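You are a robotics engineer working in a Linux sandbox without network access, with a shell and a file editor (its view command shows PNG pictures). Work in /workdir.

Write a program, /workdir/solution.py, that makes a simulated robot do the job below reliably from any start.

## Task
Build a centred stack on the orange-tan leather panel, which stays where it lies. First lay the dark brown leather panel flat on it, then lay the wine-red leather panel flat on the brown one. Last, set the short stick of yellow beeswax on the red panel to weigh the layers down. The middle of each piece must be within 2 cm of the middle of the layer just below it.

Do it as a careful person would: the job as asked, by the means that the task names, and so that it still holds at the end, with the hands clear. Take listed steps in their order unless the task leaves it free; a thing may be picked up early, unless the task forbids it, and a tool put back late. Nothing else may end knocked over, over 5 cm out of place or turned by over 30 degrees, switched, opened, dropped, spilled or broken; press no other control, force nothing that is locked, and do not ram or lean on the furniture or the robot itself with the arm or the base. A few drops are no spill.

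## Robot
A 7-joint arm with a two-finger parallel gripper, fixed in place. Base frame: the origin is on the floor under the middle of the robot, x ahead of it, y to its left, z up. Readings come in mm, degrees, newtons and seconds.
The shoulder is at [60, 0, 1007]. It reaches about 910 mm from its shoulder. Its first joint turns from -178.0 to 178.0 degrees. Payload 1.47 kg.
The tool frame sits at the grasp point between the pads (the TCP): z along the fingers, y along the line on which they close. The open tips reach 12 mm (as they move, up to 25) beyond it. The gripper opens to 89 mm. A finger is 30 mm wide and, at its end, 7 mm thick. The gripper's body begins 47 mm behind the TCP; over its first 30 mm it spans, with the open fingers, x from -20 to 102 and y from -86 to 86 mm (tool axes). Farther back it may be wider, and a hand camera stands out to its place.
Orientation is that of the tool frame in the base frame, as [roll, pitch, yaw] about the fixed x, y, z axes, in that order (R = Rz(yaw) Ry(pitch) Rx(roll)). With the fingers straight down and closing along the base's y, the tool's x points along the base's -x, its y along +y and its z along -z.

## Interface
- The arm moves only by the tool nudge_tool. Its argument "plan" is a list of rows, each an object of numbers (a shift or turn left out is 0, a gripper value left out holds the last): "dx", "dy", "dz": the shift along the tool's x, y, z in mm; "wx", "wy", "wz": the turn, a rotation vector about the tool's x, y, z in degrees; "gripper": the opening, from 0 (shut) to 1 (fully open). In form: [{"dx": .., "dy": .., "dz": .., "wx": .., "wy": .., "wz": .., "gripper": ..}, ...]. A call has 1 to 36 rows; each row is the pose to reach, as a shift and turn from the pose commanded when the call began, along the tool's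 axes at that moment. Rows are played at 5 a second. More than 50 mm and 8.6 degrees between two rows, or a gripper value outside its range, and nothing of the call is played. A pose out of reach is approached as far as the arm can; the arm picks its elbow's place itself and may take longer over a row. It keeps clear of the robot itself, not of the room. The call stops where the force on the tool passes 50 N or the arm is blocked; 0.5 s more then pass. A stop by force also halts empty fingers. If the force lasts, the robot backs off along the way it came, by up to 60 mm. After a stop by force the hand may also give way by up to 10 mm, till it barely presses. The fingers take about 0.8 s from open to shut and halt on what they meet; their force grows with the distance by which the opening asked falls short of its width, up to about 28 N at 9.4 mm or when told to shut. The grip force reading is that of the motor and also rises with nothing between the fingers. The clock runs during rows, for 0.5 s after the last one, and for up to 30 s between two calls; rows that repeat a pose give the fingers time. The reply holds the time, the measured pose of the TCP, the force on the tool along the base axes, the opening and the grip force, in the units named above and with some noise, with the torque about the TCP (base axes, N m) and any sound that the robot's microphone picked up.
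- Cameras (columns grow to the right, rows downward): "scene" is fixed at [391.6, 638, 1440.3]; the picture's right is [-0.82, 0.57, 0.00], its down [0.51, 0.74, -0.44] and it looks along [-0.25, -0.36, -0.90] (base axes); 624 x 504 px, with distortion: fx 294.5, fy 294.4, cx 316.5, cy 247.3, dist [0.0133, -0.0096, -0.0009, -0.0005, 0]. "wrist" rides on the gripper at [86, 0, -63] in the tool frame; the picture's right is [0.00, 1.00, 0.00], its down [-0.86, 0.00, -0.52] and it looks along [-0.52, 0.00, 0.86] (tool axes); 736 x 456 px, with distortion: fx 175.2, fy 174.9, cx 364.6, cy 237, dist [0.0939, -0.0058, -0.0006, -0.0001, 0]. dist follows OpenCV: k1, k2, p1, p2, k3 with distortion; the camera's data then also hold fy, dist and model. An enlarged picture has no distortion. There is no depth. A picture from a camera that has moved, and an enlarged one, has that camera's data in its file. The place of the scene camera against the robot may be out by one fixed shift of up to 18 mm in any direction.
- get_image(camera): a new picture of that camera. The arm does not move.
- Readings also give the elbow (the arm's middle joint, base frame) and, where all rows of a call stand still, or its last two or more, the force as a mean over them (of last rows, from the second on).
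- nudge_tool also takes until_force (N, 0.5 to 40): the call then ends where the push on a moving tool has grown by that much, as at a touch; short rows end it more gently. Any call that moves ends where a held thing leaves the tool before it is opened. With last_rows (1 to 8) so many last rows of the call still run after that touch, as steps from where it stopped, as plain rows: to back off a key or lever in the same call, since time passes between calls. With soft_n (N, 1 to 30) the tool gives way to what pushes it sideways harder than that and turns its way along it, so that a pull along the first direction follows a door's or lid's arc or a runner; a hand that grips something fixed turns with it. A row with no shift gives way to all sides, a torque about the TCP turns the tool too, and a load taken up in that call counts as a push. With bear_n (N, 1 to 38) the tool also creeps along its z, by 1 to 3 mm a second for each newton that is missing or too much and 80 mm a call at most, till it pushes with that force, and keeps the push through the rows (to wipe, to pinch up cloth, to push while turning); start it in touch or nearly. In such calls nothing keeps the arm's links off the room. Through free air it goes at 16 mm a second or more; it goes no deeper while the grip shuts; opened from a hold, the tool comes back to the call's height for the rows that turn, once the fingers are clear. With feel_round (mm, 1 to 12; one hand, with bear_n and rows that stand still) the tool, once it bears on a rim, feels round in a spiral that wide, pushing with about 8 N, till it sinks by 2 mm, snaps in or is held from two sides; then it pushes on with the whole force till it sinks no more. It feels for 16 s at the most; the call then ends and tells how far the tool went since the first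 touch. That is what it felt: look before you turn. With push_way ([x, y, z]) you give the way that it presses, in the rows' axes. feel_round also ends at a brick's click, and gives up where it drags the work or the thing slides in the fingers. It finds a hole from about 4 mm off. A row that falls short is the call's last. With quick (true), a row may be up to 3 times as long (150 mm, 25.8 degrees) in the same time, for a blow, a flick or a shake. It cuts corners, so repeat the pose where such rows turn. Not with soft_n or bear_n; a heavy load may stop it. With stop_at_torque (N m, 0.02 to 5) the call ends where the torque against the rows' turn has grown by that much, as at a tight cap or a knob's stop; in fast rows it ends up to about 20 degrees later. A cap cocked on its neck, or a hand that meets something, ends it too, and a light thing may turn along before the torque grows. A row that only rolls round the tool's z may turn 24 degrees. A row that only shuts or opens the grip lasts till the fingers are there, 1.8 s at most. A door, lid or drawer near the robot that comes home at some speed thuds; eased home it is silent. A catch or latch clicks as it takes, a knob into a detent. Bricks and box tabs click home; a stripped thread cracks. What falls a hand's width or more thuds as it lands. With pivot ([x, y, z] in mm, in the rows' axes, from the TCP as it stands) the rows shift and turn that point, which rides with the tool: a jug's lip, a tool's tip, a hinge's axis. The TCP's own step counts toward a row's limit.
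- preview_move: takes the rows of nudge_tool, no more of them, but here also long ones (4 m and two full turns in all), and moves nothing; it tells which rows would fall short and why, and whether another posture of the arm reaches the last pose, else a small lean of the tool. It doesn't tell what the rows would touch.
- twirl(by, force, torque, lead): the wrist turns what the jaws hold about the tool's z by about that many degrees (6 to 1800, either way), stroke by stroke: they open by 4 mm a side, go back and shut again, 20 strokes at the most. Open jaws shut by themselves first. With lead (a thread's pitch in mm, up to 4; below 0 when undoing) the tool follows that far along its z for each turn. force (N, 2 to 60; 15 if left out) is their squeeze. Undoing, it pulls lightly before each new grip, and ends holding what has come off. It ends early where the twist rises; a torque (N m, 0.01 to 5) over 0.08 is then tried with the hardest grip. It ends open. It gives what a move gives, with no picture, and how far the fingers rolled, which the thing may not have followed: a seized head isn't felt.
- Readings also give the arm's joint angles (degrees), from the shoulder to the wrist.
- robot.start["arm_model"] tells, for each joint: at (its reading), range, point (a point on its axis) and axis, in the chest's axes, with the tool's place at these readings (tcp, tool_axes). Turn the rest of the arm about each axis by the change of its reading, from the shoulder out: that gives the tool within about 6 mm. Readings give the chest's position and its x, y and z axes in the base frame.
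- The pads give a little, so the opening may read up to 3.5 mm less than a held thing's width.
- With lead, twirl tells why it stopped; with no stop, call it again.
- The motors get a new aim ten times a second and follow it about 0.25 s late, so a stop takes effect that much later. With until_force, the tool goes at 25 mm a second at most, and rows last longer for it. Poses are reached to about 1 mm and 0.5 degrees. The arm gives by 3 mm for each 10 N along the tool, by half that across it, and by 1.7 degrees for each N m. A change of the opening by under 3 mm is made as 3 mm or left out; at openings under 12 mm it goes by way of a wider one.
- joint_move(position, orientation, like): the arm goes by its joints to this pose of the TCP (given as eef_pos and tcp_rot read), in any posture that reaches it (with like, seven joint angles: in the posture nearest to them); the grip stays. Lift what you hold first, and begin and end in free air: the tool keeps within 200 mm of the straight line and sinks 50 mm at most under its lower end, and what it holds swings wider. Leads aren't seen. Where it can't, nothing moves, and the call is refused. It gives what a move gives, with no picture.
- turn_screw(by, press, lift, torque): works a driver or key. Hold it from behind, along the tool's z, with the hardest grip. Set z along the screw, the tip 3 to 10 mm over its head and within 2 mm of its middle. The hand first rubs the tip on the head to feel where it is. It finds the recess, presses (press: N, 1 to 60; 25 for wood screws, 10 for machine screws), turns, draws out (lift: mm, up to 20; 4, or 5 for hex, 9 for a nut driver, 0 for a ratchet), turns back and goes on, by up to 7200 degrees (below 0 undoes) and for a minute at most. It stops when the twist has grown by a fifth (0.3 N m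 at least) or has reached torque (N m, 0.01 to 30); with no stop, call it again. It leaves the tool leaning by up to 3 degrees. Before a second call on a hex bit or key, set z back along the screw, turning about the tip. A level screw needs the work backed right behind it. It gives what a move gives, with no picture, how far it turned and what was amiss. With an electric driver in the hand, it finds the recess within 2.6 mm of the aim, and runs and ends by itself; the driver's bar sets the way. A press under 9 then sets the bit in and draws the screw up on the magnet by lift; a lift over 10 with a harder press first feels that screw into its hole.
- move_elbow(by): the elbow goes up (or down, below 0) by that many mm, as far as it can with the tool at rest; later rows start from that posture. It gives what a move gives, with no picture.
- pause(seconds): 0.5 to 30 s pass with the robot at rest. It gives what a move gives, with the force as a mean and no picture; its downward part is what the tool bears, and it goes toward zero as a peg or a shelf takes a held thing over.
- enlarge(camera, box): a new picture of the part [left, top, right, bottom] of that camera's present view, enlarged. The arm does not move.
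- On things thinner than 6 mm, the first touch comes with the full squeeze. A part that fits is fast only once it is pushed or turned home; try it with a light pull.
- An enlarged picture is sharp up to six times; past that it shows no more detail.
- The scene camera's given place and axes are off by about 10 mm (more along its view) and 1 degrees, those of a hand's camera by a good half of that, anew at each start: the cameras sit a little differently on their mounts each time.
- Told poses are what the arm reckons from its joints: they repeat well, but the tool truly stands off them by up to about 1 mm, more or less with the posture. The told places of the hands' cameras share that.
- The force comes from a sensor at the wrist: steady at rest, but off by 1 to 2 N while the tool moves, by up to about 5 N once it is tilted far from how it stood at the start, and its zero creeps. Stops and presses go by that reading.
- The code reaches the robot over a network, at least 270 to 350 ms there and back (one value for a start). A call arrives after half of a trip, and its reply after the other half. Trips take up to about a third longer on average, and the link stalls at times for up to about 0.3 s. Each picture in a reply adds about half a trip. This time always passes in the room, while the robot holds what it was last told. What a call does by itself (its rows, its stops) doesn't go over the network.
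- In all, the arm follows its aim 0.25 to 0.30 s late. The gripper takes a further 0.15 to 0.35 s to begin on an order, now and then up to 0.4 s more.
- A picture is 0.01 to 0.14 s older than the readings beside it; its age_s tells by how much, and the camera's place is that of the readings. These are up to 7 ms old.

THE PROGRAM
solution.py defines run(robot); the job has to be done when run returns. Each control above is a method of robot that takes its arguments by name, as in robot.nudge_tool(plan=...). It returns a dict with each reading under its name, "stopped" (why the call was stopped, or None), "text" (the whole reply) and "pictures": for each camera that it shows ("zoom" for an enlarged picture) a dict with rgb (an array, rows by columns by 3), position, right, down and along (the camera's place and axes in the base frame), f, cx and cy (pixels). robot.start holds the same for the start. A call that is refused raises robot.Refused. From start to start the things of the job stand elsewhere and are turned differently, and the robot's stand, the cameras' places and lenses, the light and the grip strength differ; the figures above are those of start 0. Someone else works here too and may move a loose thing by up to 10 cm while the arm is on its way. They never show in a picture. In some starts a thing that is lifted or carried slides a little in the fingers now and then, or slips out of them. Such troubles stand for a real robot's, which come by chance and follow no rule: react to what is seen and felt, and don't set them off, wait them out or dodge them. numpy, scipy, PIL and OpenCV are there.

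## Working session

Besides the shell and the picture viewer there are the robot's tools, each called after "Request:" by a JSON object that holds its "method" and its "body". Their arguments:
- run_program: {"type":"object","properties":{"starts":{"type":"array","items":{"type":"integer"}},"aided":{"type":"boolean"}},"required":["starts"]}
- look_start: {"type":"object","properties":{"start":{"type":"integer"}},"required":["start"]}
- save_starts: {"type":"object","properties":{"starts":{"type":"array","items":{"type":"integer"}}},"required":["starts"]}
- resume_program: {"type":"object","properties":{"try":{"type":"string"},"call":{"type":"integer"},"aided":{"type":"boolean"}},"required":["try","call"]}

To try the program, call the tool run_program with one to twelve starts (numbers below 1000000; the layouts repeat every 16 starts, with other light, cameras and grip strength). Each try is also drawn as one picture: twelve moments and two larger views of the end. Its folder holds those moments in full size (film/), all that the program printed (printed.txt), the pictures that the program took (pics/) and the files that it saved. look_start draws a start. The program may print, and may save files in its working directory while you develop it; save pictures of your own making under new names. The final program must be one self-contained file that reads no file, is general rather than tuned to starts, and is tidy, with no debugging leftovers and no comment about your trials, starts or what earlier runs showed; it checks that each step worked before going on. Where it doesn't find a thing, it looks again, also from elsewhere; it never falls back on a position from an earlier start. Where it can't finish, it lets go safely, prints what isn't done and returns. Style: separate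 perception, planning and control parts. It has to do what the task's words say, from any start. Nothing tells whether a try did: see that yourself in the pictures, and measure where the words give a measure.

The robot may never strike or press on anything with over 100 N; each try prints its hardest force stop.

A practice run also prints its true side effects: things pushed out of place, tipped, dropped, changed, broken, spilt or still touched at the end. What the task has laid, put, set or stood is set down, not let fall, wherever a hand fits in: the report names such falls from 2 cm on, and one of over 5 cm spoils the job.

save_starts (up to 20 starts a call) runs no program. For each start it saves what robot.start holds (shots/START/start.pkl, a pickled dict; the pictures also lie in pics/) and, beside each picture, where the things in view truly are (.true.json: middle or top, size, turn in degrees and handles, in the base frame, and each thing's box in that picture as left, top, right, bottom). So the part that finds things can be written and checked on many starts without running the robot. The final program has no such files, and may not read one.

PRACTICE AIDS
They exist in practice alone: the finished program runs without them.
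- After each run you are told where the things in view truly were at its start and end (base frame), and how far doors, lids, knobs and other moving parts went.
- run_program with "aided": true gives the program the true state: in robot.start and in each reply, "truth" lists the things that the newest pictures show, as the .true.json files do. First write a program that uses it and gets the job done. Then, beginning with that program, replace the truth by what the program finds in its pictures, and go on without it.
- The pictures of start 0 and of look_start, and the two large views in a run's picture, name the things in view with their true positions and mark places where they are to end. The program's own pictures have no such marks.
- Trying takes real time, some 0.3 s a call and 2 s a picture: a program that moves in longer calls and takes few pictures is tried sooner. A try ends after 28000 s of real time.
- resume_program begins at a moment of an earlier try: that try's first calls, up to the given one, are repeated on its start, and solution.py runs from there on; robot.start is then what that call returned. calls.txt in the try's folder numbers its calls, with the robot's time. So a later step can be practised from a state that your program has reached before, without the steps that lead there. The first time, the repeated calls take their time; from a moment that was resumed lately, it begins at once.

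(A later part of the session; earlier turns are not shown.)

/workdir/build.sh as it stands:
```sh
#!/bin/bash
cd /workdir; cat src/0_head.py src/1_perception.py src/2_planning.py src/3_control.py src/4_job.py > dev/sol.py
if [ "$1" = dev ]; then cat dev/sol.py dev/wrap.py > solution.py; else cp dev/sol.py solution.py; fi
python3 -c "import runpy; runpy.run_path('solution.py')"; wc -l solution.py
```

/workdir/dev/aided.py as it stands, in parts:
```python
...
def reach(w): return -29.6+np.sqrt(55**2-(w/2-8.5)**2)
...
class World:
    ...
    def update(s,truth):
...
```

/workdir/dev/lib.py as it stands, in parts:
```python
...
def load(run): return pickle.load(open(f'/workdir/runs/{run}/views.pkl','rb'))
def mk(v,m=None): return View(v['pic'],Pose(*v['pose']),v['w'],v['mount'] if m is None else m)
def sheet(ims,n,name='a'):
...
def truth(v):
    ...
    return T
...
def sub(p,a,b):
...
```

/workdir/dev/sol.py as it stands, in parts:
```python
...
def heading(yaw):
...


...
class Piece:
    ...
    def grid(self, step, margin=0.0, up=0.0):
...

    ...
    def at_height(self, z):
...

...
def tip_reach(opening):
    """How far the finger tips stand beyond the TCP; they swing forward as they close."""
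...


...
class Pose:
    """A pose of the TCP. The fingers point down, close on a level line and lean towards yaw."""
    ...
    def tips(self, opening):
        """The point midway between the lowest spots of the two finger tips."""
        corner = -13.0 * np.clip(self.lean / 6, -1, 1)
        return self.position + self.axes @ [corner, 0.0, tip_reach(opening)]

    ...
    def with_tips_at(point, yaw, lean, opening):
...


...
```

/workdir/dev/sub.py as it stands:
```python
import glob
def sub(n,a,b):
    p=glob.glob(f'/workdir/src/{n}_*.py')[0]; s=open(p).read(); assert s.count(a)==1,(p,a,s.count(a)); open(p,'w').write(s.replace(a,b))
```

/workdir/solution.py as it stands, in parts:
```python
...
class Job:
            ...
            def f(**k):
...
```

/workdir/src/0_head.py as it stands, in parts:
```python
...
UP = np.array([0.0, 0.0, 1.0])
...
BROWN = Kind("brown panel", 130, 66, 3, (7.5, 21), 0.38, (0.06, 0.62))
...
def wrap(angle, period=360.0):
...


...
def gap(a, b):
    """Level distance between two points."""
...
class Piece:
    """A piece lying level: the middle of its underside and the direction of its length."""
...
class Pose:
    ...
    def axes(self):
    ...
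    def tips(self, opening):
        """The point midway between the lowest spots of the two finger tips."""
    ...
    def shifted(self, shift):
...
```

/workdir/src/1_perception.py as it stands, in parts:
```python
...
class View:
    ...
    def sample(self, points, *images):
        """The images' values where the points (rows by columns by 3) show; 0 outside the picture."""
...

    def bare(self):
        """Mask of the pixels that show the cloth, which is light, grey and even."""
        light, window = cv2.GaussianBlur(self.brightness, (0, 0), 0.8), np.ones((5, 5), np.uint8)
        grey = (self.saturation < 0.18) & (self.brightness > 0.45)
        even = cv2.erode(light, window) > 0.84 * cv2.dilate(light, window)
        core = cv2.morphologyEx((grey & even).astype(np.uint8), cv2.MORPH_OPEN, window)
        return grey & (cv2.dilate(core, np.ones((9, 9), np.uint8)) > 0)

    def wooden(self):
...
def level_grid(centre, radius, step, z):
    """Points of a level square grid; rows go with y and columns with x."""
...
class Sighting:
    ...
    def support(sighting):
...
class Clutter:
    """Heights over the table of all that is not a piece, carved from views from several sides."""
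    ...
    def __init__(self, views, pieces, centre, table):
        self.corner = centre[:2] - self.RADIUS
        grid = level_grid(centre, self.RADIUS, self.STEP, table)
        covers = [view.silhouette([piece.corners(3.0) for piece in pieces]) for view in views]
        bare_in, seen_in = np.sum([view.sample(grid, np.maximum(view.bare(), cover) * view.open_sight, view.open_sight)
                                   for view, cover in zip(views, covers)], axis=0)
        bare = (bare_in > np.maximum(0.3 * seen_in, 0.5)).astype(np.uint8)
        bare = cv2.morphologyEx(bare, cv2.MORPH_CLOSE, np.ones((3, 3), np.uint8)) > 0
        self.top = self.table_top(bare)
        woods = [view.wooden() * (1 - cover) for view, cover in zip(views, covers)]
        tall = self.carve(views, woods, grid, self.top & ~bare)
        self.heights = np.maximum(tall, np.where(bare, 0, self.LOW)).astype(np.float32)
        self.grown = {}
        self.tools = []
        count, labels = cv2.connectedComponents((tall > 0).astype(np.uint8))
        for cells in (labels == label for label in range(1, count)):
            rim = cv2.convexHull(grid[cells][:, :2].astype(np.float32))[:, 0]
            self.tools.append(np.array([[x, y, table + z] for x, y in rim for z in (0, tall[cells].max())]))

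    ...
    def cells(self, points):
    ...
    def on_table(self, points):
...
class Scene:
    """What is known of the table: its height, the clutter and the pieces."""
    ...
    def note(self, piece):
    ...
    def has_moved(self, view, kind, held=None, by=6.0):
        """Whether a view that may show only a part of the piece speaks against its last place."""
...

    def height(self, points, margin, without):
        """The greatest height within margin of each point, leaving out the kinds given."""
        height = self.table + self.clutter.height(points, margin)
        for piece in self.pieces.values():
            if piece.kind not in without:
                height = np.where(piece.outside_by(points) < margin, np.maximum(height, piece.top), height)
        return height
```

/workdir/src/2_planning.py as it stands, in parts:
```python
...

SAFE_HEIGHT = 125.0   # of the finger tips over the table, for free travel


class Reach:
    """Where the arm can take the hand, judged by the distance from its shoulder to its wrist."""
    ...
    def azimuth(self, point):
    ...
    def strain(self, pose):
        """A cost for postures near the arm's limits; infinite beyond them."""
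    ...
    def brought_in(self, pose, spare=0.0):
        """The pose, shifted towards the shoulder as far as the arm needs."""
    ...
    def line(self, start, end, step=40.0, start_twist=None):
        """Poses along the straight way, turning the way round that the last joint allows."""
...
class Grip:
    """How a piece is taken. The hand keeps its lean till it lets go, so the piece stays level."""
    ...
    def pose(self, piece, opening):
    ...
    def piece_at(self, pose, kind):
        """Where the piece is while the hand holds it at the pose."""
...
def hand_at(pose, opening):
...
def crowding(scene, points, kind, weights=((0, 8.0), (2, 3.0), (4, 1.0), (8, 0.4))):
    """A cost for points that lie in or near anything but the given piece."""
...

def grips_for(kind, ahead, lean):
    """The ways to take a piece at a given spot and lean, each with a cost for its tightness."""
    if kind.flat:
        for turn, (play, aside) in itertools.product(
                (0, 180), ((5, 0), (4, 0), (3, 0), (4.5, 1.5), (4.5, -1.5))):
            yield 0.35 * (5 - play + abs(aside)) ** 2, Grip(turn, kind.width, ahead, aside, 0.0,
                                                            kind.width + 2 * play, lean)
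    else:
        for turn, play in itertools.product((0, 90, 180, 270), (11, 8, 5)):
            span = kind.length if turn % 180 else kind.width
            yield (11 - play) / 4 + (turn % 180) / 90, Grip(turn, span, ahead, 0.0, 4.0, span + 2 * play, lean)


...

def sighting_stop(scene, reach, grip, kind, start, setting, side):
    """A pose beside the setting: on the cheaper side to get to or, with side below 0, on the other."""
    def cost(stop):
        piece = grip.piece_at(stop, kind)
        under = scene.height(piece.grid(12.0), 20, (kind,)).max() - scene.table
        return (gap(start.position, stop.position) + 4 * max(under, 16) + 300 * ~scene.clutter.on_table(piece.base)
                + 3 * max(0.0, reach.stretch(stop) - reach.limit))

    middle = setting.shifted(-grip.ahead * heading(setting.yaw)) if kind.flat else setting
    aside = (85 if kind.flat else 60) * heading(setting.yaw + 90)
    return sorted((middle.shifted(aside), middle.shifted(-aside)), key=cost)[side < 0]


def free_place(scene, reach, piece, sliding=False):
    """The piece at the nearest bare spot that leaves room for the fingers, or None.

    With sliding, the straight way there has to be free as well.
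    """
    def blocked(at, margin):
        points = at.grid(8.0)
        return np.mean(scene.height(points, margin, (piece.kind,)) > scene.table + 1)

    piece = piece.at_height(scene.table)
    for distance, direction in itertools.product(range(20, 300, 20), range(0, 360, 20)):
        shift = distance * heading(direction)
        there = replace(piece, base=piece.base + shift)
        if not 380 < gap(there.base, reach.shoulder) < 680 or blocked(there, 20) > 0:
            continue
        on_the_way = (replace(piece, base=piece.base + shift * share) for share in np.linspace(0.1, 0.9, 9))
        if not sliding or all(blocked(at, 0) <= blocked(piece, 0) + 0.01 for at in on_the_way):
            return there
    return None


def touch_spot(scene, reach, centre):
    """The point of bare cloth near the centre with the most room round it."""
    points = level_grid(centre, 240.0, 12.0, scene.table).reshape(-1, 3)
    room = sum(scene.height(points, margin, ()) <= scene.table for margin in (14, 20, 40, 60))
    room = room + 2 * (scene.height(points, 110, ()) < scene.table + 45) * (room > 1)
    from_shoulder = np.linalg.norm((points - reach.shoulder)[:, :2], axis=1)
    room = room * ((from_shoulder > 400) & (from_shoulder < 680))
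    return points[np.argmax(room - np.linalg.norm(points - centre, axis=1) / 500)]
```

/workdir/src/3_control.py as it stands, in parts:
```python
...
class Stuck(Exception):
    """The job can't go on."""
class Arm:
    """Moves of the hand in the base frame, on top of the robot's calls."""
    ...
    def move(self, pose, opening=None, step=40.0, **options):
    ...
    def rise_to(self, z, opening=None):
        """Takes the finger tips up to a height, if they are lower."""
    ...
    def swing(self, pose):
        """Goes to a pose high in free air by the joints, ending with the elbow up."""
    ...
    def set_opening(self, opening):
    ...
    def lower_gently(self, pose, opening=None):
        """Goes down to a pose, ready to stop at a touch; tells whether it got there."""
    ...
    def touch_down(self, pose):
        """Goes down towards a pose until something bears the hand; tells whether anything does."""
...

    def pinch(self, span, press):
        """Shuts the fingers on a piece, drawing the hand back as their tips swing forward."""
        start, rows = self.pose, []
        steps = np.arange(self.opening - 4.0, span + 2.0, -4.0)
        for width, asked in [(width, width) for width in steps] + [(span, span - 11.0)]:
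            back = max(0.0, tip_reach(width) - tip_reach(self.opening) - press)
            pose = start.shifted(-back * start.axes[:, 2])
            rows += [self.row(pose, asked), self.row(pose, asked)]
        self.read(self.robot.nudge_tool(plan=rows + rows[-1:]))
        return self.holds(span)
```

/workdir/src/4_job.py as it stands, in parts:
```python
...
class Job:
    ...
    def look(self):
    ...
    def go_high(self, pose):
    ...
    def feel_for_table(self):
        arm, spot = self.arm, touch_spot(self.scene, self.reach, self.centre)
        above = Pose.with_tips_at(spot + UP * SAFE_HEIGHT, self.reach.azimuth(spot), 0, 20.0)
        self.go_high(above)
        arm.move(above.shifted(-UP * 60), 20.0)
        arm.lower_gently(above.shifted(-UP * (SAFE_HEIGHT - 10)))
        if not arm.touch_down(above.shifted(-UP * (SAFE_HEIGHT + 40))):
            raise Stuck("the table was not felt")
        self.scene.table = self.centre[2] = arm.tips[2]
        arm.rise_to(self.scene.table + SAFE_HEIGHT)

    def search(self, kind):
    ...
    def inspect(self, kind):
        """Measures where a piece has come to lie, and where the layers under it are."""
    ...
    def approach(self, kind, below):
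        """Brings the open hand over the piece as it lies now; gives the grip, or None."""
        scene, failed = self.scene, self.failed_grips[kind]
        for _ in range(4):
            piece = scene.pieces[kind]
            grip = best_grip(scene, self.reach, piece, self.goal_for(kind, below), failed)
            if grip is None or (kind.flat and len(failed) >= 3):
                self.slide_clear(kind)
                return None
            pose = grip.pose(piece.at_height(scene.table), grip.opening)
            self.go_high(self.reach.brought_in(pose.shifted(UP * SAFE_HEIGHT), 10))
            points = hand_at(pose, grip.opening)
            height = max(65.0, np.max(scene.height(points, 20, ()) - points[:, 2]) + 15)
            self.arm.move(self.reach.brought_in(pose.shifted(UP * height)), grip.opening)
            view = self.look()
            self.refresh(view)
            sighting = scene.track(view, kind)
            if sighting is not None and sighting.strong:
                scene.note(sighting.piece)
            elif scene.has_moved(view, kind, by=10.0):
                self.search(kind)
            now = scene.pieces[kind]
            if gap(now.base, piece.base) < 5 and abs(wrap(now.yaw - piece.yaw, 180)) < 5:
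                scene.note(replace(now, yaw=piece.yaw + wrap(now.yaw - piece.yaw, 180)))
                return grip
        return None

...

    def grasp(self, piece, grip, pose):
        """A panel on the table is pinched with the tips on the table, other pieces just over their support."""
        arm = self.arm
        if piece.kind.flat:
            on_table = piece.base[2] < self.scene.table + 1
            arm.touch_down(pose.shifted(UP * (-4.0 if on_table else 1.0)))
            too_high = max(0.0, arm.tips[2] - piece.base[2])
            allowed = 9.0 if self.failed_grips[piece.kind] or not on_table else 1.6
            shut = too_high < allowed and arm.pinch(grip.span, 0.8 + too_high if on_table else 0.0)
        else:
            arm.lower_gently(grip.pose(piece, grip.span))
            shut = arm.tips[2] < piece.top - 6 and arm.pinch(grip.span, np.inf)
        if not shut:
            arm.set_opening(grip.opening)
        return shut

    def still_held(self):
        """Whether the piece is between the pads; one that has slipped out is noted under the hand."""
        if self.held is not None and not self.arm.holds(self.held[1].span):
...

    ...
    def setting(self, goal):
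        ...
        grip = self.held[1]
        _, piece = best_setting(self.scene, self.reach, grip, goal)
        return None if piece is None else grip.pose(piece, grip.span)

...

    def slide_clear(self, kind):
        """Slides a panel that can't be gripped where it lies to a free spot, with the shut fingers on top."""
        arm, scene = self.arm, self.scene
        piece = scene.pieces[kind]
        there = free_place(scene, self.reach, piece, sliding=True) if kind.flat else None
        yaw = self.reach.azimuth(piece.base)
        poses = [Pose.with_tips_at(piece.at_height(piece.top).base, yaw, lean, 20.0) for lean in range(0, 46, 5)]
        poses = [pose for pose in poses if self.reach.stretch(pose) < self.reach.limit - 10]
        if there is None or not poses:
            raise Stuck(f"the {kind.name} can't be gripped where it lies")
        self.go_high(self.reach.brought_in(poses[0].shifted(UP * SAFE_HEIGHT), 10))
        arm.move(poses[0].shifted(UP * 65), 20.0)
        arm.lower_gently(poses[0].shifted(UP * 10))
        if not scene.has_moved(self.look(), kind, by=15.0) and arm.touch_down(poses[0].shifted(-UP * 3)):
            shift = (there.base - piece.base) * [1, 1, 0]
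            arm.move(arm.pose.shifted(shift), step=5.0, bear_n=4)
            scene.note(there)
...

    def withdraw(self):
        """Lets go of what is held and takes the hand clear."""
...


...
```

View /workdir/pics/a.png

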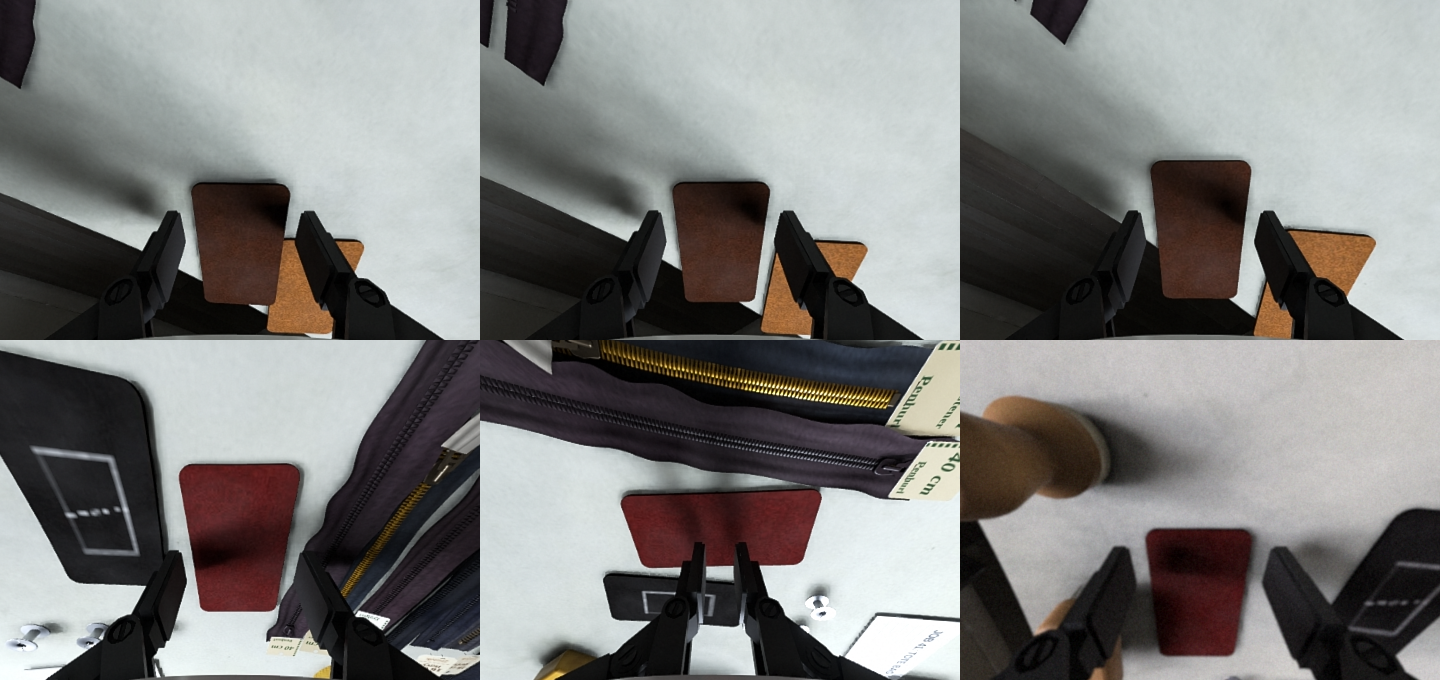

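```bash
cd /workdir; cat > dev/exp1.py <<'E'
def run(robot):
    arm=Arm(robot); R=arm.reach; log=open('log.txt','w')
    def P(*a): print(*a,file=log,flush=True)
    last={}
    rd=arm.read
    def read(r): last.update(r); rd(r)
    arm.read=read
    def where(p):
        tr=[t for t in robot.get_image(camera='wrist')['truth'] if 'panel' in t['name']]
        t=min(tr,key=lambda t:gap(t['centre'],p.base))
        return Piece(BROWN,np.array([*t['centre'][:2],760.]),p.yaw+wrap(t['yaw']+90-p.yaw,180))
    p=Piece(BROWN,np.array([201.,632,760]),131.)
    home=Piece(BROWN,np.array([215.,560,760]),160.)
    g=Grip(0,66,0,0,0,76,0)
    arm.swing(g.pose(p,76).shifted(UP*125))
    first=True
    for lean,ahead in [(0,0)]+[(l,a) for l in (4,0,8,16,2) for a in (40,30,0,-30,-40)]:
        g=Grip(0,66,ahead,0,0,76,lean)
        arm.move(g.pose(p,76).shifted(UP*25),76); p=where(p); pose=g.pose(p,76)
        arm.move(pose.shifted(UP*6),76,step=10); arm.touch_down(pose.shifted(-UP*4))
        z=arm.tips[2]; f=last['wrist_force']; roll=np.degrees(np.arcsin(arm.axes[2,1])); tq=last['torque']
        ok=arm.pinch(66,0.8+max(0,z-760))
        P(lean,ahead,'touch',round(z,1),f,tq,'roll %.2f'%roll,'| pinch',ok,arm.opening,round(arm.tips[2],1),last['wrist_force'],last['torque'],'roll %.2f'%np.degrees(np.arcsin(arm.axes[2,1])),arm.stopped and arm.stopped[:20],end=None) if 0 else P(lean,ahead,'touch',round(z,1),f[2],'roll %.2f'%roll,'| pinch',ok,arm.opening,round(arm.tips[2],1),last['wrist_force'],last['torque'],'roll %.2f'%np.degrees(np.arcsin(arm.axes[2,1])),arm.stopped and arm.stopped[:20])
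        if ok and (first or gap(p.base,home.base)>20):
            first=False
            arm.move(arm.pose.shifted(UP*8)); arm.move(g.pose(home,66).shifted(UP*8)); arm.touch_down(g.pose(home,66).shifted(-UP*4)); p=home
        arm.set_opening(76); arm.move(arm.pose.shifted(UP*25))
E
cat src/0_head.py src/1_perception.py src/2_planning.py src/3_control.py dev/exp1.py > solution.py
```

```text
(no output)
```

Request:
{"method": "run_program", "body": {"starts": [8], "aided": true}}

```text
start 8: the program ran to its end; ended at 341 s after 213 calls; force stops 0; side effects: none; picture: runs/013_start8/film.png
truly, at the start (base frame, mm): stiff leather panel middle [201.0, 632.0, 761.0], turned -139.0 degrees; stiff leather panel middle [77.0, 565.0, 761.0], turned -96.0 degrees; stiff leather panel middle [427.0, 450.0, 761.0], turned -130.0 degrees; beeswax block middle [168.0, 413.0, 770.0], turned 3.0 degrees; felt dauber middle [148.0, 326.0, 787.0], turned -135.0 degrees; nail brush middle [240.0, 234.0, 777.0], turned -45.0 degrees; stiff leather panel middle [346.0, 411.0, 761.0], turned -137.0 degrees; empty bobbin middle [378.0, 259.0, 766.0], turned -55.0 degrees; empty bobbin middle [413.0, 294.0, 766.0], turned -95.0 degrees; empty bobbin middle [448.0, 330.0, 766.0], turned -135.0 degrees; two-way coil zip middle [408.0, 568.0, 764.0], turned -135.0 degrees; zip tape middle [373.0, 615.0, 762.0], turned to -0.0 degrees (shut 0.0, open 100.0); zip tape middle [447.0, 522.0, 762.0], turned to 0.0 degrees (shut 0.0, open 100.0); zip tape middle [336.0, 662.0, 761.0], turned to 0.0 degrees (shut 0.0, open 100.0); zip tape middle [485.0, 478.0, 762.0], turned to -0.0 degrees (shut 0.0, open 100.0); zip slider middle [445.0, 563.0, 762.0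], slid to 0.0 (shut 0.0, open 103.0)
truly, at the end (base frame, mm): stiff leather panel middle [219.0, 575.0, 761.0], turned -111.0 degrees; stiff leather panel middle [77.0, 565.0, 761.0], turned -96.0 degrees; stiff leather panel middle [427.0, 450.0, 761.0], turned -130.0 degrees; beeswax block middle [168.0, 413.0, 770.0], turned 3.0 degrees; zip tape middle [336.0, 662.0, 761.0], turned to 0.0 degrees (shut 0.0, open 100.0); zip tape middle [373.0, 615.0, 762.0], turned to -0.0 degrees (shut 0.0, open 100.0); zip pull middle [305.0, 697.0, 765.0], turned to -0.0 degrees (shut 0.0, open 165.0); zip slider middle [298.0, 705.0, 762.0], slid to -0.0 (shut 0.0, open 312.0); zip tape middle [295.0, 707.0, 762.0], turned to 0.0 degrees (shut 0.0, open 100.0); two-way coil zip middle [408.0, 568.0, 764.0], turned -135.0 degrees; fine metal zip middle [393.0, 652.0, 764.0], turned -135.0 degrees; zip tape middle [349.0, 697.0, 763.0], turned to -0.0 degrees (shut 0.0, open 100.0); stiff leather panel middle [346.0, 411.0, 761.0], turned -137.0 degrees; zip tape middle [429.0, 602.0, 765.0], turned to -0.1 degrees (shut 0.0, open 100.0); zip pull middle [430.0, 603.0, 768.0], turned to -0.0 degrees (shut 0.0, open 165.0); zip tape middle [403.0, 668.0, 762.0], turned to -0.0 degrees (shut 0.0, open 100.0)
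truly, parts that move: zip tape turns from 0 (shut) to 100 (open) degrees: -0 at the start, -0 to -0 on the way, -0 at the end; zip tape turns from 0 (shut) to 100 (open) degrees: 0 at the start, 0 to 0 on the way, 0 at the end; zip tape turns from 0 (shut) to 100 (open) degrees: 0 at the start, 0 to 0 on the way, 0 at the end; zip tape turns from 0 (shut) to 100 (open) degrees: -0 at the start, -0 to -0 on the way, -0 at the end; zip slider slides from 0 (shut) to 103 (open) mm: 0 at the start, 0 to 0 on the way, 0 at the end; zip pull turns from 0 (shut) to 165 (open) degrees: -0 at the start, -0 to -0 on the way, -0 at the end; zip tape turns from 0 (shut) to 100 (open) degrees: 0 at the start, 0 to 0 on the way, 0 at the end; zip slider slides from 0 (shut) to 312 (open) mm: -0 at the start, -0 to -0 on the way, -0 at the end
```

```bash
cd /workdir; cat $(ls -d runs/*_start8 | tail -1)/log.txt
```

```text
0 0 touch 760.2 0.2 roll -0.00 | pinch True 66.0 760.4 [0.3, 0.8, 2.3] [-0.04, 0.01, -0.01] roll -0.00 None
4 40 touch 760.7 0.5 roll 0.10 | pinch True 66.0 761.1 [-0.5, -1.0, 3.9] [0.01, -0.09, -0.03] roll 0.20 None
4 30 touch 760.7 0.4 roll -0.10 | pinch True 66.0 761.1 [-0.3, -0.6, 3.3] [0.02, -0.07, -0.03] roll 0.20 None
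4 0 touch 760.7 0.5 roll 0.00 | pinch True 66.0 761.0 [-0.4, -1.2, 3.8] [-0.11, -0.01, -0.03] roll -0.10 None
4 -30 touch 760.6 0.8 roll 0.10 | pinch True 66.0 761.0 [0.1, -0.7, 3.5] [0.02, -0.06, 0.0] roll 0.20 None
4 -40 touch 760.6 0.9 roll 0.00 | pinch True 66.0 761.2 [0.7, 0.3, 3.6] [-0.06, 0.02, 0.0] roll 0.00 None
0 40 touch 760.1 0.8 roll -0.00 | pinch True 66.0 760.5 [-0.1, -1.3, 2.9] [0.07, 0.01, 0.0] roll -0.00 None
0 30 touch 760.1 0.7 roll 0.00 | pinch True 66.0 760.4 [-0.1, -1.3, 2.9] [0.03, 0.02, 0.0] roll 0.00 None
0 0 touch 760.2 0.8 roll -0.00 | pinch True 66.0 760.3 [-0.5, -1.2, 3.7] [-0.01, -0.05, -0.01] roll 0.00 None
0 -30 touch 760.1 0.7 roll -0.00 | pinch True 66.0 760.5 [-0.3, -0.6, 2.7] [0.0, -0.02, -0.01] roll -0.00 None
0 -40 touch 760.0 0.7 roll -0.00 | pinch True 66.0 760.3 [-0.3, -0.7, 3.5] [-0.01, 0.0, -0.02] roll -0.00 None
8 40 touch 760.4 0.5 roll 0.10 | pinch True 66.0 760.8 [-0.3, -1.2, 3.6] [0.06, -0.07, -0.02] roll 0.00 None
8 30 touch 760.4 1.0 roll 0.00 | pinch True 66.0 760.8 [-0.3, -0.8, 2.7] [-0.02, -0.02, -0.02] roll -0.00 None
8 0 touch 760.5 1.0 roll -0.00 | pinch True 66.0 760.6 [0.0, -1.5, 4.2] [-0.07, -0.02, -0.03] roll -0.00 None
8 -30 touch 760.5 0.3 roll 0.00 | pinch True 66.0 760.8 [-0.4, -0.8, 4.5] [-0.05, -0.04, 0.0] roll 0.10 None
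8 -40 touch 760.4 0.2 roll 0.00 | pinch True 66.0 760.7 [0.0, -0.5, 3.2] [-0.01, -0.03, -0.02] roll -0.00 None
16 40 touch 760.7 0.7 roll -0.00 | pinch True 66.0 760.9 [-0.3, -0.6, 3.7] [-0.06, -0.02, -0.01] roll 0.10 None
16 30 touch 760.8 0.5 roll 0.10 | pinch True 66.0 760.9 [0.0, -1.1, 3.7] [-0.04, 0.0, -0.01] roll 0.10 None
16 0 touch 760.8 0.5 roll -0.00 | pinch True 66.0 760.9 [-0.1, -1.4, 4.2] [0.0, -0.03, -0.01] roll -0.00 None
16 -30 touch 760.7 1.1 roll -0.00 | pinch True 66.0 761.0 [0.2, -1.3, 5.0] [-0.02, 0.0, -0.04] roll 0.00 None
16 -40 touch 760.7 0.5 roll -0.00 | pinch True 66.0 760.9 [-0.2, -1.0, 3.4] [-0.02, -0.04, -0.01] roll -0.00 None
2 40 touch 760.7 0.7 roll -0.00 | pinch False 56.8 763.2 [0.3, 0.5, 1.2] [-0.03, 0.01, 0.0] roll -0.20 stopped in row 5: th
2 30 touch 760.8 0.7 roll 0.00 | pinch False 54.8 762.5 [-1.1, -0.8, 3.1] [0.07, -0.19, -0.02] roll 0.70 stopped in row 6: th
2 0 touch 760.7 0.8 roll -0.20 | pinch True 66.0 761.0 [-0.3, -1.3, 3.7] [-0.12, -0.05, -0.01] roll 0.00 None
2 -30 touch 760.3 0.4 roll 0.10 | pinch True 66.0 760.9 [-0.1, -1.7, 3.9] [-0.06, -0.08, -0.03] roll 0.20 None
2 -40 touch 760.6 0.3 roll 0.10 | pinch True 66.0 760.8 [0.2, -0.1, 2.9] [-0.08, 0.01, 0.0] roll 0.00 None
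```

```bash
cd /workdir; python3 - <<'E'
s=open('dev/exp1.py').read()
s=s.replace("for lean,ahead in [(0,0)]+[(l,a) for l in (4,0,8,16,2) for a in (40,30,0,-30,-40)]:","for lean,ahead,press in [(0,0,.8)]+[(l,a,pr) for l,pr in ((.5,.8),(1,.8),(-1,.8),(2,.8),(2,9),(6,.8),(8,0),(8,.8),(0,0),(0,-.7),(8,-.7),(32,.8)) for a in (40,20,-40)]:")
s=s.replace("arm.pinch(66,0.8+max(0,z-760))","arm.pinch(66,press+max(0,z-760))")
import re
s=re.sub(r"        P\(lean,ahead.*\n","        P(lean,ahead,press,'touch',round(z,1),'| pinch',ok,arm.opening,round(arm.tips[2],1),last['wrist_force'][2],'roll %.2f'%np.degrees(np.arcsin(arm.axes[2,1])))\n",s)
open('dev/exp1.py','w').write(s)
E
cat src/0_head.py src/1_perception.py src/2_planning.py src/3_control.py dev/exp1.py > solution.py
```

```text
(no output)
```

Request:
{"method": "run_program", "body": {"starts": [8], "aided": true}}

```text
start 8: the program ran to its end; ended at 468 s after 301 calls; force stops 0; side effects: none; picture: runs/014_start8/film.png
truly, at the start (base frame, mm): stiff leather panel middle [201.0, 632.0, 761.0], turned -139.0 degrees; stiff leather panel middle [77.0, 565.0, 761.0], turned -96.0 degrees; stiff leather panel middle [427.0, 450.0, 761.0], turned -130.0 degrees; beeswax block middle [168.0, 413.0, 770.0], turned 3.0 degrees; felt dauber middle [148.0, 326.0, 787.0], turned -135.0 degrees; nail brush middle [240.0, 234.0, 777.0], turned -45.0 degrees; stiff leather panel middle [346.0, 411.0, 761.0], turned -137.0 degrees; empty bobbin middle [378.0, 259.0, 766.0], turned -55.0 degrees; empty bobbin middle [413.0, 294.0, 766.0], turned -95.0 degrees; empty bobbin middle [448.0, 330.0, 766.0], turned -135.0 degrees; two-way coil zip middle [408.0, 568.0, 764.0], turned -135.0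 degrees; zip tape middle [373.0, 615.0, 762.0], turned to -0.0 degrees (shut 0.0, open 100.0); zip tape middle [447.0, 522.0, 762.0], turned to 0.0 degrees (shut 0.0, open 100.0); zip tape middle [336.0, 662.0, 761.0], turned to 0.0 degrees (shut 0.0, open 100.0); zip tape middle [485.0, 478.0, 762.0], turned to -0.0 degrees (shut 0.0, open 100.0); zip slider middle [445.0, 563.0, 762.0], slid to 0.0 (shut 0.0, open 103.0)
truly, at the end (base frame, mm): stiff leather panel middle [218.0, 568.0, 761.0], turned -113.0 degrees; stiff leather panel middle [78.0, 567.0, 761.0], turned -95.0 degrees; stiff leather panel middle [427.0, 450.0, 761.0], turned -130.0 degrees; beeswax block middle [168.0, 413.0, 770.0], turned 3.0 degrees; zip tape middle [373.0, 615.0, 762.0], turned to -0.0 degrees (shut 0.0, open 100.0); zip tape middle [336.0, 662.0, 761.0], turned to 0.0 degrees (shut 0.0, open 100.0); zip pull middle [305.0, 697.0, 765.0], turned to -0.0 degrees (shut 0.0, open 165.0); two-way coil zip middle [408.0, 568.0, 764.0], turned -135.0 degrees; zip slider middle [298.0, 705.0, 762.0], slid to -0.0 (shut 0.0, open 312.0); zip tape middle [295.0, 707.0, 762.0], turned to 0.0 degrees (shut 0.0, open 100.0); fine metal zip middle [393.0, 652.0, 764.0], turned -135.0 degrees; stiff leather panel middle [346.0, 411.0, 761.0], turned -137.0 degrees; zip tape middle [349.0, 697.0, 763.0], turned to -0.0 degrees (shut 0.0, open 100.0); zip tape middle [429.0, 602.0, 765.0], turned to -0.1 degrees (shut 0.0, open 100.0); zip slider middle [435.0, 597.0, 765.0], slid to 0.0 (shut 0.0, open 176.0); zip tape middle [403.0, 668.0, 762.0], turned to -0.0 degrees (shut 0.0, open 100.0)
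truly, parts that move: zip tape turns from 0 (shut) to 100 (open) degrees: -0 at the start, -0 to -0 on the way, -0 at the end; zip tape turns from 0 (shut) to 100 (open) degrees: 0 at the start, 0 to 0 on the way, 0 at the end; zip tape turns from 0 (shut) to 100 (open) degrees: 0 at the start, 0 to 0 on the way, 0 at the end; zip tape turns from 0 (shut) to 100 (open) degrees: -0 at the start, -0 to -0 on the way, -0 at the end; zip slider slides from 0 (shut) to 103 (open) mm: 0 at the start, 0 to 0 on the way, 0 at the end; zip pull turns from 0 (shut) to 165 (open) degrees: -0 at the start, -0 to -0 on the way, -0 at the end; zip tape turns from 0 (shut) to 100 (open) degrees: 0 at the start, 0 to 0 on the way, 0 at the end; zip slider slides from 0 (shut) to 312 (open) mm: -0 at the start, -0 to -0 on the way, -0 at the end
```

```bash
cd /workdir; cat $(ls -d runs/*_start8 | tail -1)/log.txt
```

```text
0 0 0.8 touch 760.2 | pinch True 66.0 760.4 3.4 roll -0.00
0.5 40 0.8 touch 760.4 | pinch True 66.0 760.6 3.6 roll -0.00
0.5 20 0.8 touch 760.7 | pinch True 66.0 760.5 4.2 roll 0.00
0.5 -40 0.8 touch 760.0 | pinch True 66.0 760.5 2.6 roll 0.00
1 40 0.8 touch 760.4 | pinch True 66.0 760.5 3.3 roll 0.00
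1 20 0.8 touch 760.5 | pinch True 66.0 760.4 2.5 roll 0.00
1 -40 0.8 touch 760.4 | pinch True 66.0 760.5 2.7 roll 0.00
-1 40 0.8 touch 760.3 | pinch True 66.0 760.4 3.4 roll 0.00
-1 20 0.8 touch 760.5 | pinch True 66.0 760.7 2.7 roll -0.00
-1 -40 0.8 touch 760.5 | pinch True 66.0 760.7 2.8 roll 0.00
2 40 0.8 touch 760.5 | pinch True 66.0 760.8 3.8 roll 0.20
2 20 0.8 touch 760.4 | pinch True 66.0 760.8 2.6 roll 0.20
2 -40 0.8 touch 760.7 | pinch True 66.0 760.9 3.2 roll 0.20
2 40 9 touch 760.5 | pinch False 55.1 763.4 -0.1 roll -0.30
2 20 9 touch 760.5 | pinch False 54.8 762.5 1.8 roll 1.00
2 -40 9 touch 760.6 | pinch True 62.0 763.4 0.5 roll -0.10
6 40 0.8 touch 760.4 | pinch True 66.0 760.6 4.0 roll -0.00
6 20 0.8 touch 760.4 | pinch True 66.0 760.7 3.3 roll 0.10
6 -40 0.8 touch 760.5 | pinch True 66.0 760.7 3.5 roll 0.00
8 40 0 touch 760.7 | pinch True 66.0 760.9 2.3 roll 0.00
8 20 0 touch 760.5 | pinch True 66.0 760.6 2.2 roll 0.00
8 -40 0 touch 760.4 | pinch True 66.0 760.6 1.7 roll -0.00
8 40 0.8 touch 760.5 | pinch True 66.0 760.7 2.3 roll -0.00
8 20 0.8 touch 760.6 | pinch True 66.0 760.7 3.2 roll 0.00
8 -40 0.8 touch 760.5 | pinch True 66.0 760.8 4.1 roll 0.00
0 40 0 touch 760.2 | pinch True 66.0 760.5 1.6 roll -0.00
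0 20 0 touch 760.3 | pinch True 66.0 760.4 2.1 roll -0.00
0 -40 0 touch 760.3 | pinch True 66.0 760.5 2.5 roll 0.10
0 40 -0.7 touch 760.0 | pinch True 66.0 760.5 0.0 roll -0.10
0 20 -0.7 touch 760.1 | pinch True 66.0 760.4 0.0 roll 0.00
0 -40 -0.7 touch 760.3 | pinch True 66.0 760.4 0.5 roll 0.00
8 40 -0.7 touch 760.4 | pinch True 66.0 760.8 0.7 roll -0.00
8 20 -0.7 touch 760.5 | pinch True 66.0 760.8 0.4 roll -0.00
8 -40 -0.7 touch 760.5 | pinch True 66.0 760.9 -0.2 roll 0.10
32 40 0.8 touch 761.2 | pinch True 66.0 761.4 3.6 roll 0.09
32 20 0.8 touch 761.1 | pinch True 66.0 761.4 3.1 roll 0.00
32 -40 0.8 touch 761.2 | pinch True 66.0 761.5 4.4 roll -0.00
```

```bash
cd /workdir; python3 - <<'E'
import sys; sys.path.insert(0,'dev')
from sub import sub
sub(0,"corner = -13.0 * np.clip(self.lean / 6, -1, 1)","corner = -15.0 * np.clip((self.lean - 1) / 4, 0, 1)")
# perception
sub(1,'''    def bare(self):
        """Mask of the pixels that show the cloth, which is light, grey and even."""
        light, window = cv2.GaussianBlur(self.brightness, (0, 0), 0.8), np.ones((5, 5), np.uint8)
        grey = (self.saturation < 0.18) & (self.brightness > 0.45)
        even = cv2.erode(light, window) > 0.84 * cv2.dilate(light, window)
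        core = cv2.morphologyEx((grey & even).astype(np.uint8), cv2.MORPH_OPEN, window)
        return grey & (cv2.dilate(core, np.ones((9, 9), np.uint8)) > 0)
''','''    def unevenness(self):
        """For each pixel the contrast in its close neighbourhood."""
        light, window = cv2.GaussianBlur(self.brightness, (0, 0), 0.8), np.ones((5, 5), np.uint8)
        return 1 - cv2.erode(light, window) / (cv2.dilate(light, window) + 1e-3)

    def bare(self):
        """Mask of the pixels that show the cloth, which is light, grey and even."""
        grey = (self.saturation < 0.18) & (self.brightness > 0.45)
        core = (grey & (self.unevenness() < 0.16)).astype(np.uint8)
        core = cv2.morphologyEx(core, cv2.MORPH_OPEN, np.ones((5, 5), np.uint8))
        return grey & (cv2.dilate(core, np.ones((9, 9), np.uint8)) > 0)
''')
sub(1,'''        bare_in, seen_in = np.sum([view.sample(grid, np.maximum(view.bare(), cover) * view.open_sight, view.open_sight)
                                   for view, cover in zip(views, covers)], axis=0)
''','''        seen_in, bare_in, uneven_in = np.sum([
            view.sample(grid, *(view.open_sight * image for image in (1, view.bare() | cover, view.unevenness())))
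            for view, cover in zip(views, covers)], axis=0)
        self.unevenness = cv2.blur((uneven_in + 0.01) / (seen_in + 0.01), (15, 15))
''')
sub(1,'''    def height(self, points, margin, without):
        """The greatest height within margin of each point, leaving out the kinds given."""
        height = self.table + self.clutter.height(points, margin)
''','''    def height(self, points, margin, without, low_clutter=True):
        """The greatest height within margin of each point, leaving out the kinds given."""
        clutter = self.clutter.height(points, margin)
        height = self.table + (clutter if low_clutter else clutter * (clutter > Clutter.LOW))
''')
# planning
s=open('src/2_planning.py').read()
a=s.index('def grips_for'); b=s.index('def sighting_stop')
s=s[:a]+'''def collides(scene, points, kind):
    """Whether any of the points lies in another piece or in a tall tool."""
    return bool(np.any(scene.height(points, 0, (kind,), low_clutter=False) > points[:, 2] + 1.5))


def grips_for(kind, ahead, lean):
    """The ways to take a piece at a given spot and lean, each with a cost for its tightness."""
    if kind.flat:
        for turn, (play, aside) in itertools.product(
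                (0, 180), ((5, 0), (4, 0), (3, 0), (4.5, 1.5), (4.5, -1.5))):
            yield 0.35 * (5 - play + abs(aside)) ** 2, Grip(turn, kind.width, ahead, aside, 0.0,
                                                            kind.width + 2 * play, lean)
    else:
        for turn, play, rise in itertools.product((0, 90, 180, 270), (11, 8, 5), (4.0, 11.0)):
            span = kind.length if turn % 180 else kind.width
            yield ((11 - play) / 4 + (turn % 180) / 90 + (rise - 4) / 3,
                   Grip(turn, span, ahead, 0.0, rise, span + 2 * play, lean))


def best_setting(scene, reach, grip, start, goal):
    """The cheapest way to set a piece, held at start, with its middle at the goal: cost and piece."""
    best = (np.inf, None)
    held = replace(grip, aside=0.0)
    for turn in sorted(range(-180, 180, 10), key=lambda t: abs(wrap(t, 180))):
        skew = abs(wrap(turn, 180))
        cost = (4 * (skew > 0) + skew / 8) if goal.kind.flat else skew / 90
        piece = replace(goal, yaw=goal.yaw + turn)
        pose = held.pose(piece, grip.span)
        if cost < best[0]:
            cost += reach.strain(pose) + abs(reach.twist(pose) - reach.twist(start)) / 150
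        if cost < best[0]:
            points = np.vstack([hand_at(pose, grip.span + 8), piece.grid(8.0, -2.0)])
            cost += crowding(scene, points, goal.kind, ((0, 20.0), (4, 1.0)))
        if cost < best[0]:
            best = (cost, piece)
    return best


def best_grip(scene, reach, piece, goal, failed=()):
    """The cheapest grip that both takes the piece and sets it at the goal, or None."""
    kind, best = piece.kind, (np.inf, None)
    spots = range(-40, 41, 10) if kind.flat else (0,)
    for base_cost, ahead, lean in sorted(((abs(a) / 25) ** 2 + abs(a) / 40 + lean / 7, a, lean)
                                         for a in spots for lean in LEANS):
        settings = {}
        for cost, grip in grips_for(kind, ahead, lean):
            pose = grip.pose(piece, grip.opening)
            cost += base_cost + reach.strain(pose)
            cost += 5 * sum(gap(pose.tips(grip.opening), tips) < 25 and abs(wrap(pose.yaw - yaw, 180)) < 20
                            for tips, yaw in failed)
            if cost < best[0]:
                points = hand_at(pose, grip.opening)
                cost += np.inf if collides(scene, points, kind) else crowding(scene, points, kind)
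            if cost < best[0]:
                if grip.turn not in settings:
                    settings[grip.turn] = best_setting(scene, reach, grip, pose, goal)[0]
                cost += settings[grip.turn]
            if cost < best[0]:
                best = (cost, grip)
    return best[1]


def carry_route(scene, reach, grip, kind, start, end, lowest):
    """Poses that lift the piece at start and carry it, low and over bare cloth, to above end."""
    def level(pose):
        return pose.shifted(UP * (scene.table + grip.rise - pose.tips(grip.span)[2]))

    start, end = level(start), level(end)
    shift = end.position - start.position
    sideways = heading(np.degrees(np.arctan2(shift[1], shift[0])) + 90)
    straight = reach.line(start, end, 10.0)
    best = (np.inf, None)
    for detour in (0, 50, -50, 100, -100, 160, -160):
        via = straight[(len(straight) - 1) // 2].shifted(detour * sideways)
        legs = reach.line(start, via, 25.0) + reach.line(via, end, 25.0) if detour else reach.line(start, end, 25.0)
        poses = [reach.brought_in(pose) for pose in [start] + legs]
        pieces = [grip.piece_at(pose, kind) for pose in poses]
        points = np.vstack([hand_at(pose, grip.span) for pose in poses] + [piece.grid(12.0) for piece in pieces])
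        height = max(lowest, np.max(scene.height(points, 14, (kind,)) - points[:, 2]) + 14)
        middles = np.array([piece.base for piece in pieces])
        under = scene.height(middles, 40, (kind,)) - scene.table
        toll = 1 + np.minimum(under, 30) / 4 + 30 * ~scene.clutter.on_table(middles)
        cost = height + np.linalg.norm(np.diff(middles, axis=0), axis=1) @ toll[1:] / 25
        if cost < best[0]:
            best = (cost, [reach.brought_in(pose.shifted(UP * height)) for pose in poses])
    return best[1]


'''+s[b:]
a=s.index('def free_place')
b=s.index('# =====',a) if '# =====' in s[a:] else len(s)
s=s[:a]+'''def free_place(scene, reach, piece, sliding=False):
    """The piece at the nearest bare spot that leaves room for the fingers, or None.

    With sliding, the straight way there has to be free as well.
    """
    def covered(points, margin):
        return np.mean(scene.height(points, margin, (piece.kind,)) > scene.table + 1)

    piece = piece.at_height(scene.table)
    along, across = np.meshgrid(np.linspace(-15, 15, 5), np.linspace(-1, 1, 15) * (piece.kind.width / 2 + 14))
    outline, fingers = piece.grid(6.0), piece.points(along.ravel(), across.ravel())
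    at_first = covered(outline, 0)
    for distance, direction in itertools.product(range(15, 300, 15), range(0, 360, 15)):
        shift = distance * heading(direction)
        if (350 < gap(piece.base + shift, reach.shoulder) < 720
                and covered(outline + shift, 2) == 0 and covered(fingers + shift, 10) == 0):
            way = np.arange(5, distance, 5)[:, None] * heading(direction)
            if not sliding or all(covered(outline + step, 0) <= at_first for step in way):
                return replace(piece, base=piece.base + shift)
    return None


def touch_pose(scene, reach, centre):
    """A pose with the nearly shut fingers on the plainest bare cloth near the centre."""
    points = level_grid(centre, 240.0, 8.0, scene.table).reshape(-1, 3)
    cost = np.linalg.norm(points - centre, axis=1) / 100 + 100 * scene.clutter.unevenness[scene.clutter.cells(points)]
    cost += sum(3 * (scene.height(points, margin, ()) > scene.table) for margin in (14, 20, 26, 32))
    for point in points[np.argsort(cost)]:
        pose = Pose.with_tips_at(point, reach.azimuth(point), 0, FEELING_OPENING)
        if reach.strain(pose.shifted(UP * SAFE_HEIGHT)) + reach.strain(pose) < 0.5:
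            hand = hand_at(pose, FEELING_OPENING)
            if np.all(scene.height(hand, 10, ()) < hand[:, 2] + 1.5):
                return pose
    return None


'''+s[b:]
s=s.replace('''SAFE_HEIGHT = 125.0   # of the finger tips over the table, for free travel
''','''SAFE_HEIGHT = 125.0       # of the finger tips over the table, for free travel
FEELING_OPENING = 20.0    # of the fingers when they feel for the table or slide a piece
LEANS = (0, 8, 12, 16, 20, 24, 28, 32, 36, 40)   # a pad that is only just aslant pinches a thin edge badly
''').replace("aside = (85 if","aside = (95 if")
open('src/2_planning.py','w').write(s)
# control
sub(3,'''    def pinch(self, span, press):''','''    def pinch(self, span):''')
sub(3,"tip_reach(self.opening) - press)","tip_reach(self.opening) - 0.4)")
# job
sub(4,'''        arm, spot = self.arm, touch_spot(self.scene, self.reach, self.centre)
        above = Pose.with_tips_at(spot + UP * SAFE_HEIGHT, self.reach.azimuth(spot), 0, 20.0)
        self.go_high(above)
        arm.move(above.shifted(-UP * 60), 20.0)
        arm.lower_gently(above.shifted(-UP * (SAFE_HEIGHT - 10)))
        if not arm.touch_down(above.shifted(-UP * (SAFE_HEIGHT + 40))):
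            raise Stuck("the table was not felt")
        self.scene.table = self.centre[2] = arm.tips[2]
        arm.rise_to(self.scene.table + SAFE_HEIGHT)
''','''        arm, pose = self.arm, touch_pose(self.scene, self.reach, self.centre)
        if pose is None:
            raise Stuck("there is no bare spot to feel the table at")
        self.reach_down_to(pose)
        if not arm.touch_down(pose.shifted(-UP * 40)):
            raise Stuck("the table was not felt")
        self.scene.table = self.centre[2] = arm.tips[2]
        arm.rise_to(self.scene.table + SAFE_HEIGHT)

    def reach_down_to(self, pose):
        """Brings the nearly shut fingers to just over a pose."""
        self.go_high(self.reach.brought_in(pose.shifted(UP * SAFE_HEIGHT), 10))
        self.arm.move(pose.shifted(UP * 65), FEELING_OPENING)
        self.arm.lower_gently(pose.shifted(UP * 10))
''')
sub(4,"if grip is None or (kind.flat and len(failed) >= 3):","if grip is None or len(failed) >= (2 if kind.flat else 4):")
s=open('src/4_job.py').read()
a=s.index('    def grasp('); b=s.index('    def still_held')
s=s[:a]+'''    def grasp(self, piece, grip, pose):
        """A panel on the table is pinched with the tips on the table, other pieces just over their support."""
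        arm = self.arm
        if piece.kind.flat:
            arm.touch_down(pose.shifted(UP * (-4.0 if piece.base[2] < self.scene.table + 1 else 1.0)))
            deep_enough = arm.tips[2] < piece.base[2] + 2.2
        else:
            arm.lower_gently(pose)
            deep_enough = arm.tips[2] < piece.top - 6
        if deep_enough and not arm.pinch(grip.span):
            arm.set_opening(grip.opening)
            return False
        return deep_enough

'''+s[b:]
a=s.index('    def slide_clear('); b=s.index('    def withdraw')
s=s[:a]+'''    def slide_clear(self, kind):
        """Slides a piece that can't be gripped where it lies to a free spot, with the finger tips on its top."""
        arm, scene = self.arm, self.scene
        piece = scene.pieces[kind]
        there = free_place(scene, self.reach, piece, sliding=True)
        pose = sliding_pose(scene, self.reach, piece)
        if there is None or pose is None:
            raise Stuck(f"the {kind.name} can't be gripped where it lies")
        self.reach_down_to(pose)
        if not scene.has_moved(self.look(), kind, by=15.0) and arm.touch_down(pose.shifted(-UP * 3)):
            arm.move(arm.pose.shifted((there.base - piece.base) * [1, 1, 0]), step=5.0, bear_n=4)
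            scene.note(there)
        self.failed_grips[kind].clear()
        self.inspect(kind)

'''+s[b:]
s=s.replace("best_setting(self.scene, self.reach, grip, goal)","best_setting(self.scene, self.reach, grip, self.arm.pose, goal)")
open('src/4_job.py','w').write(s)
sub(2,'''def touch_pose(''','''def sliding_pose(scene, reach, piece):
    """A pose with the nearly shut fingers on the middle of the piece's top, or None."""
    top = piece.at_height(piece.top).base
    for lean, twist in itertools.product(range(0, 46, 5), (0, 45, -45, 90, -90)):
        pose = Pose.with_tips_at(top, reach.azimuth(top) + twist, lean, FEELING_OPENING)
        if reach.strain(pose) < 0.6 and not collides(scene, hand_at(pose, FEELING_OPENING) - UP * 2, piece.kind):
            return pose
    return None


def touch_pose(''')
E
tail -5 src/2_planning.py; head -5 src/3_control.py; ./build.sh dev
cat > dev/t4.py <<'E'
exec(open('dev/lib.py').read())
ims=[]
for r in sys.argv[1:]:
    s=int(r.split('start')[1]); R=Reach(pickle.load(open(f'shots/{s}/start.pkl','rb')))
    V,H=load(r); m=V[7]['mount']; T=truth(V[0]); b=np.array([p.base for p in T.values()]); cen=(b.min(0)+b.max(0))/2; cen[2]=760
    S=Scene(); S.pieces=T; S.clutter=C=Clutter([mk(v,m) for v in V[:6]],list(T.values()),cen,760.)
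    t0=time.time(); p=touch_pose(S,R,cen); print(r,p.position.round(),round(time.time()-t0,2),C.unevenness[C.cells(p.position)])
    im=np.dstack([np.clip(C.unevenness*1500,0,255)]*3).astype('u1'); im[C.heights>0,2]=255; y,x=C.cells(p.position); cv2.circle(im,(int(x),int(y)),4,(0,255,0),-1)
    ims.append(im[::-1][40:400,40:400])
sheet(ims,4)
E
python3 dev/t4.py 011_start{0,1,2,4} 012_start{5,6,7,8,9,10} 010_start3
```

```text
            if np.all(scene.height(hand, 10, ()) < hand[:, 2] + 1.5):
                return pose
    return None


# ======================================================================================
# Control
# ======================================================================================

class Stuck(Exception):
1441 solution.py
011_start0 [510. 258. 785.] 0.05 0.019531475
011_start1 [252. 594. 785.] 0.04 0.011433923
011_start2 [204. 616. 785.] 0.04 0.014004387
011_start4 [190. 634. 785.] 0.05 0.012545862
012_start5 [434. 252. 785.] 0.05 0.02619502
012_start6 [244. 564. 785.] 0.04 0.014737595
012_start7 [201. 566. 785.] 0.04 0.019158235
012_start8 [252. 522. 785.] 0.03 0.01255186
012_start9 [196. 616. 785.] 0.03 0.0121416375
012_start10 [204. 578. 785.] 0.04 0.012646586
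010_start3 [ 75. 424. 785.] 0.04 0.020552402
```

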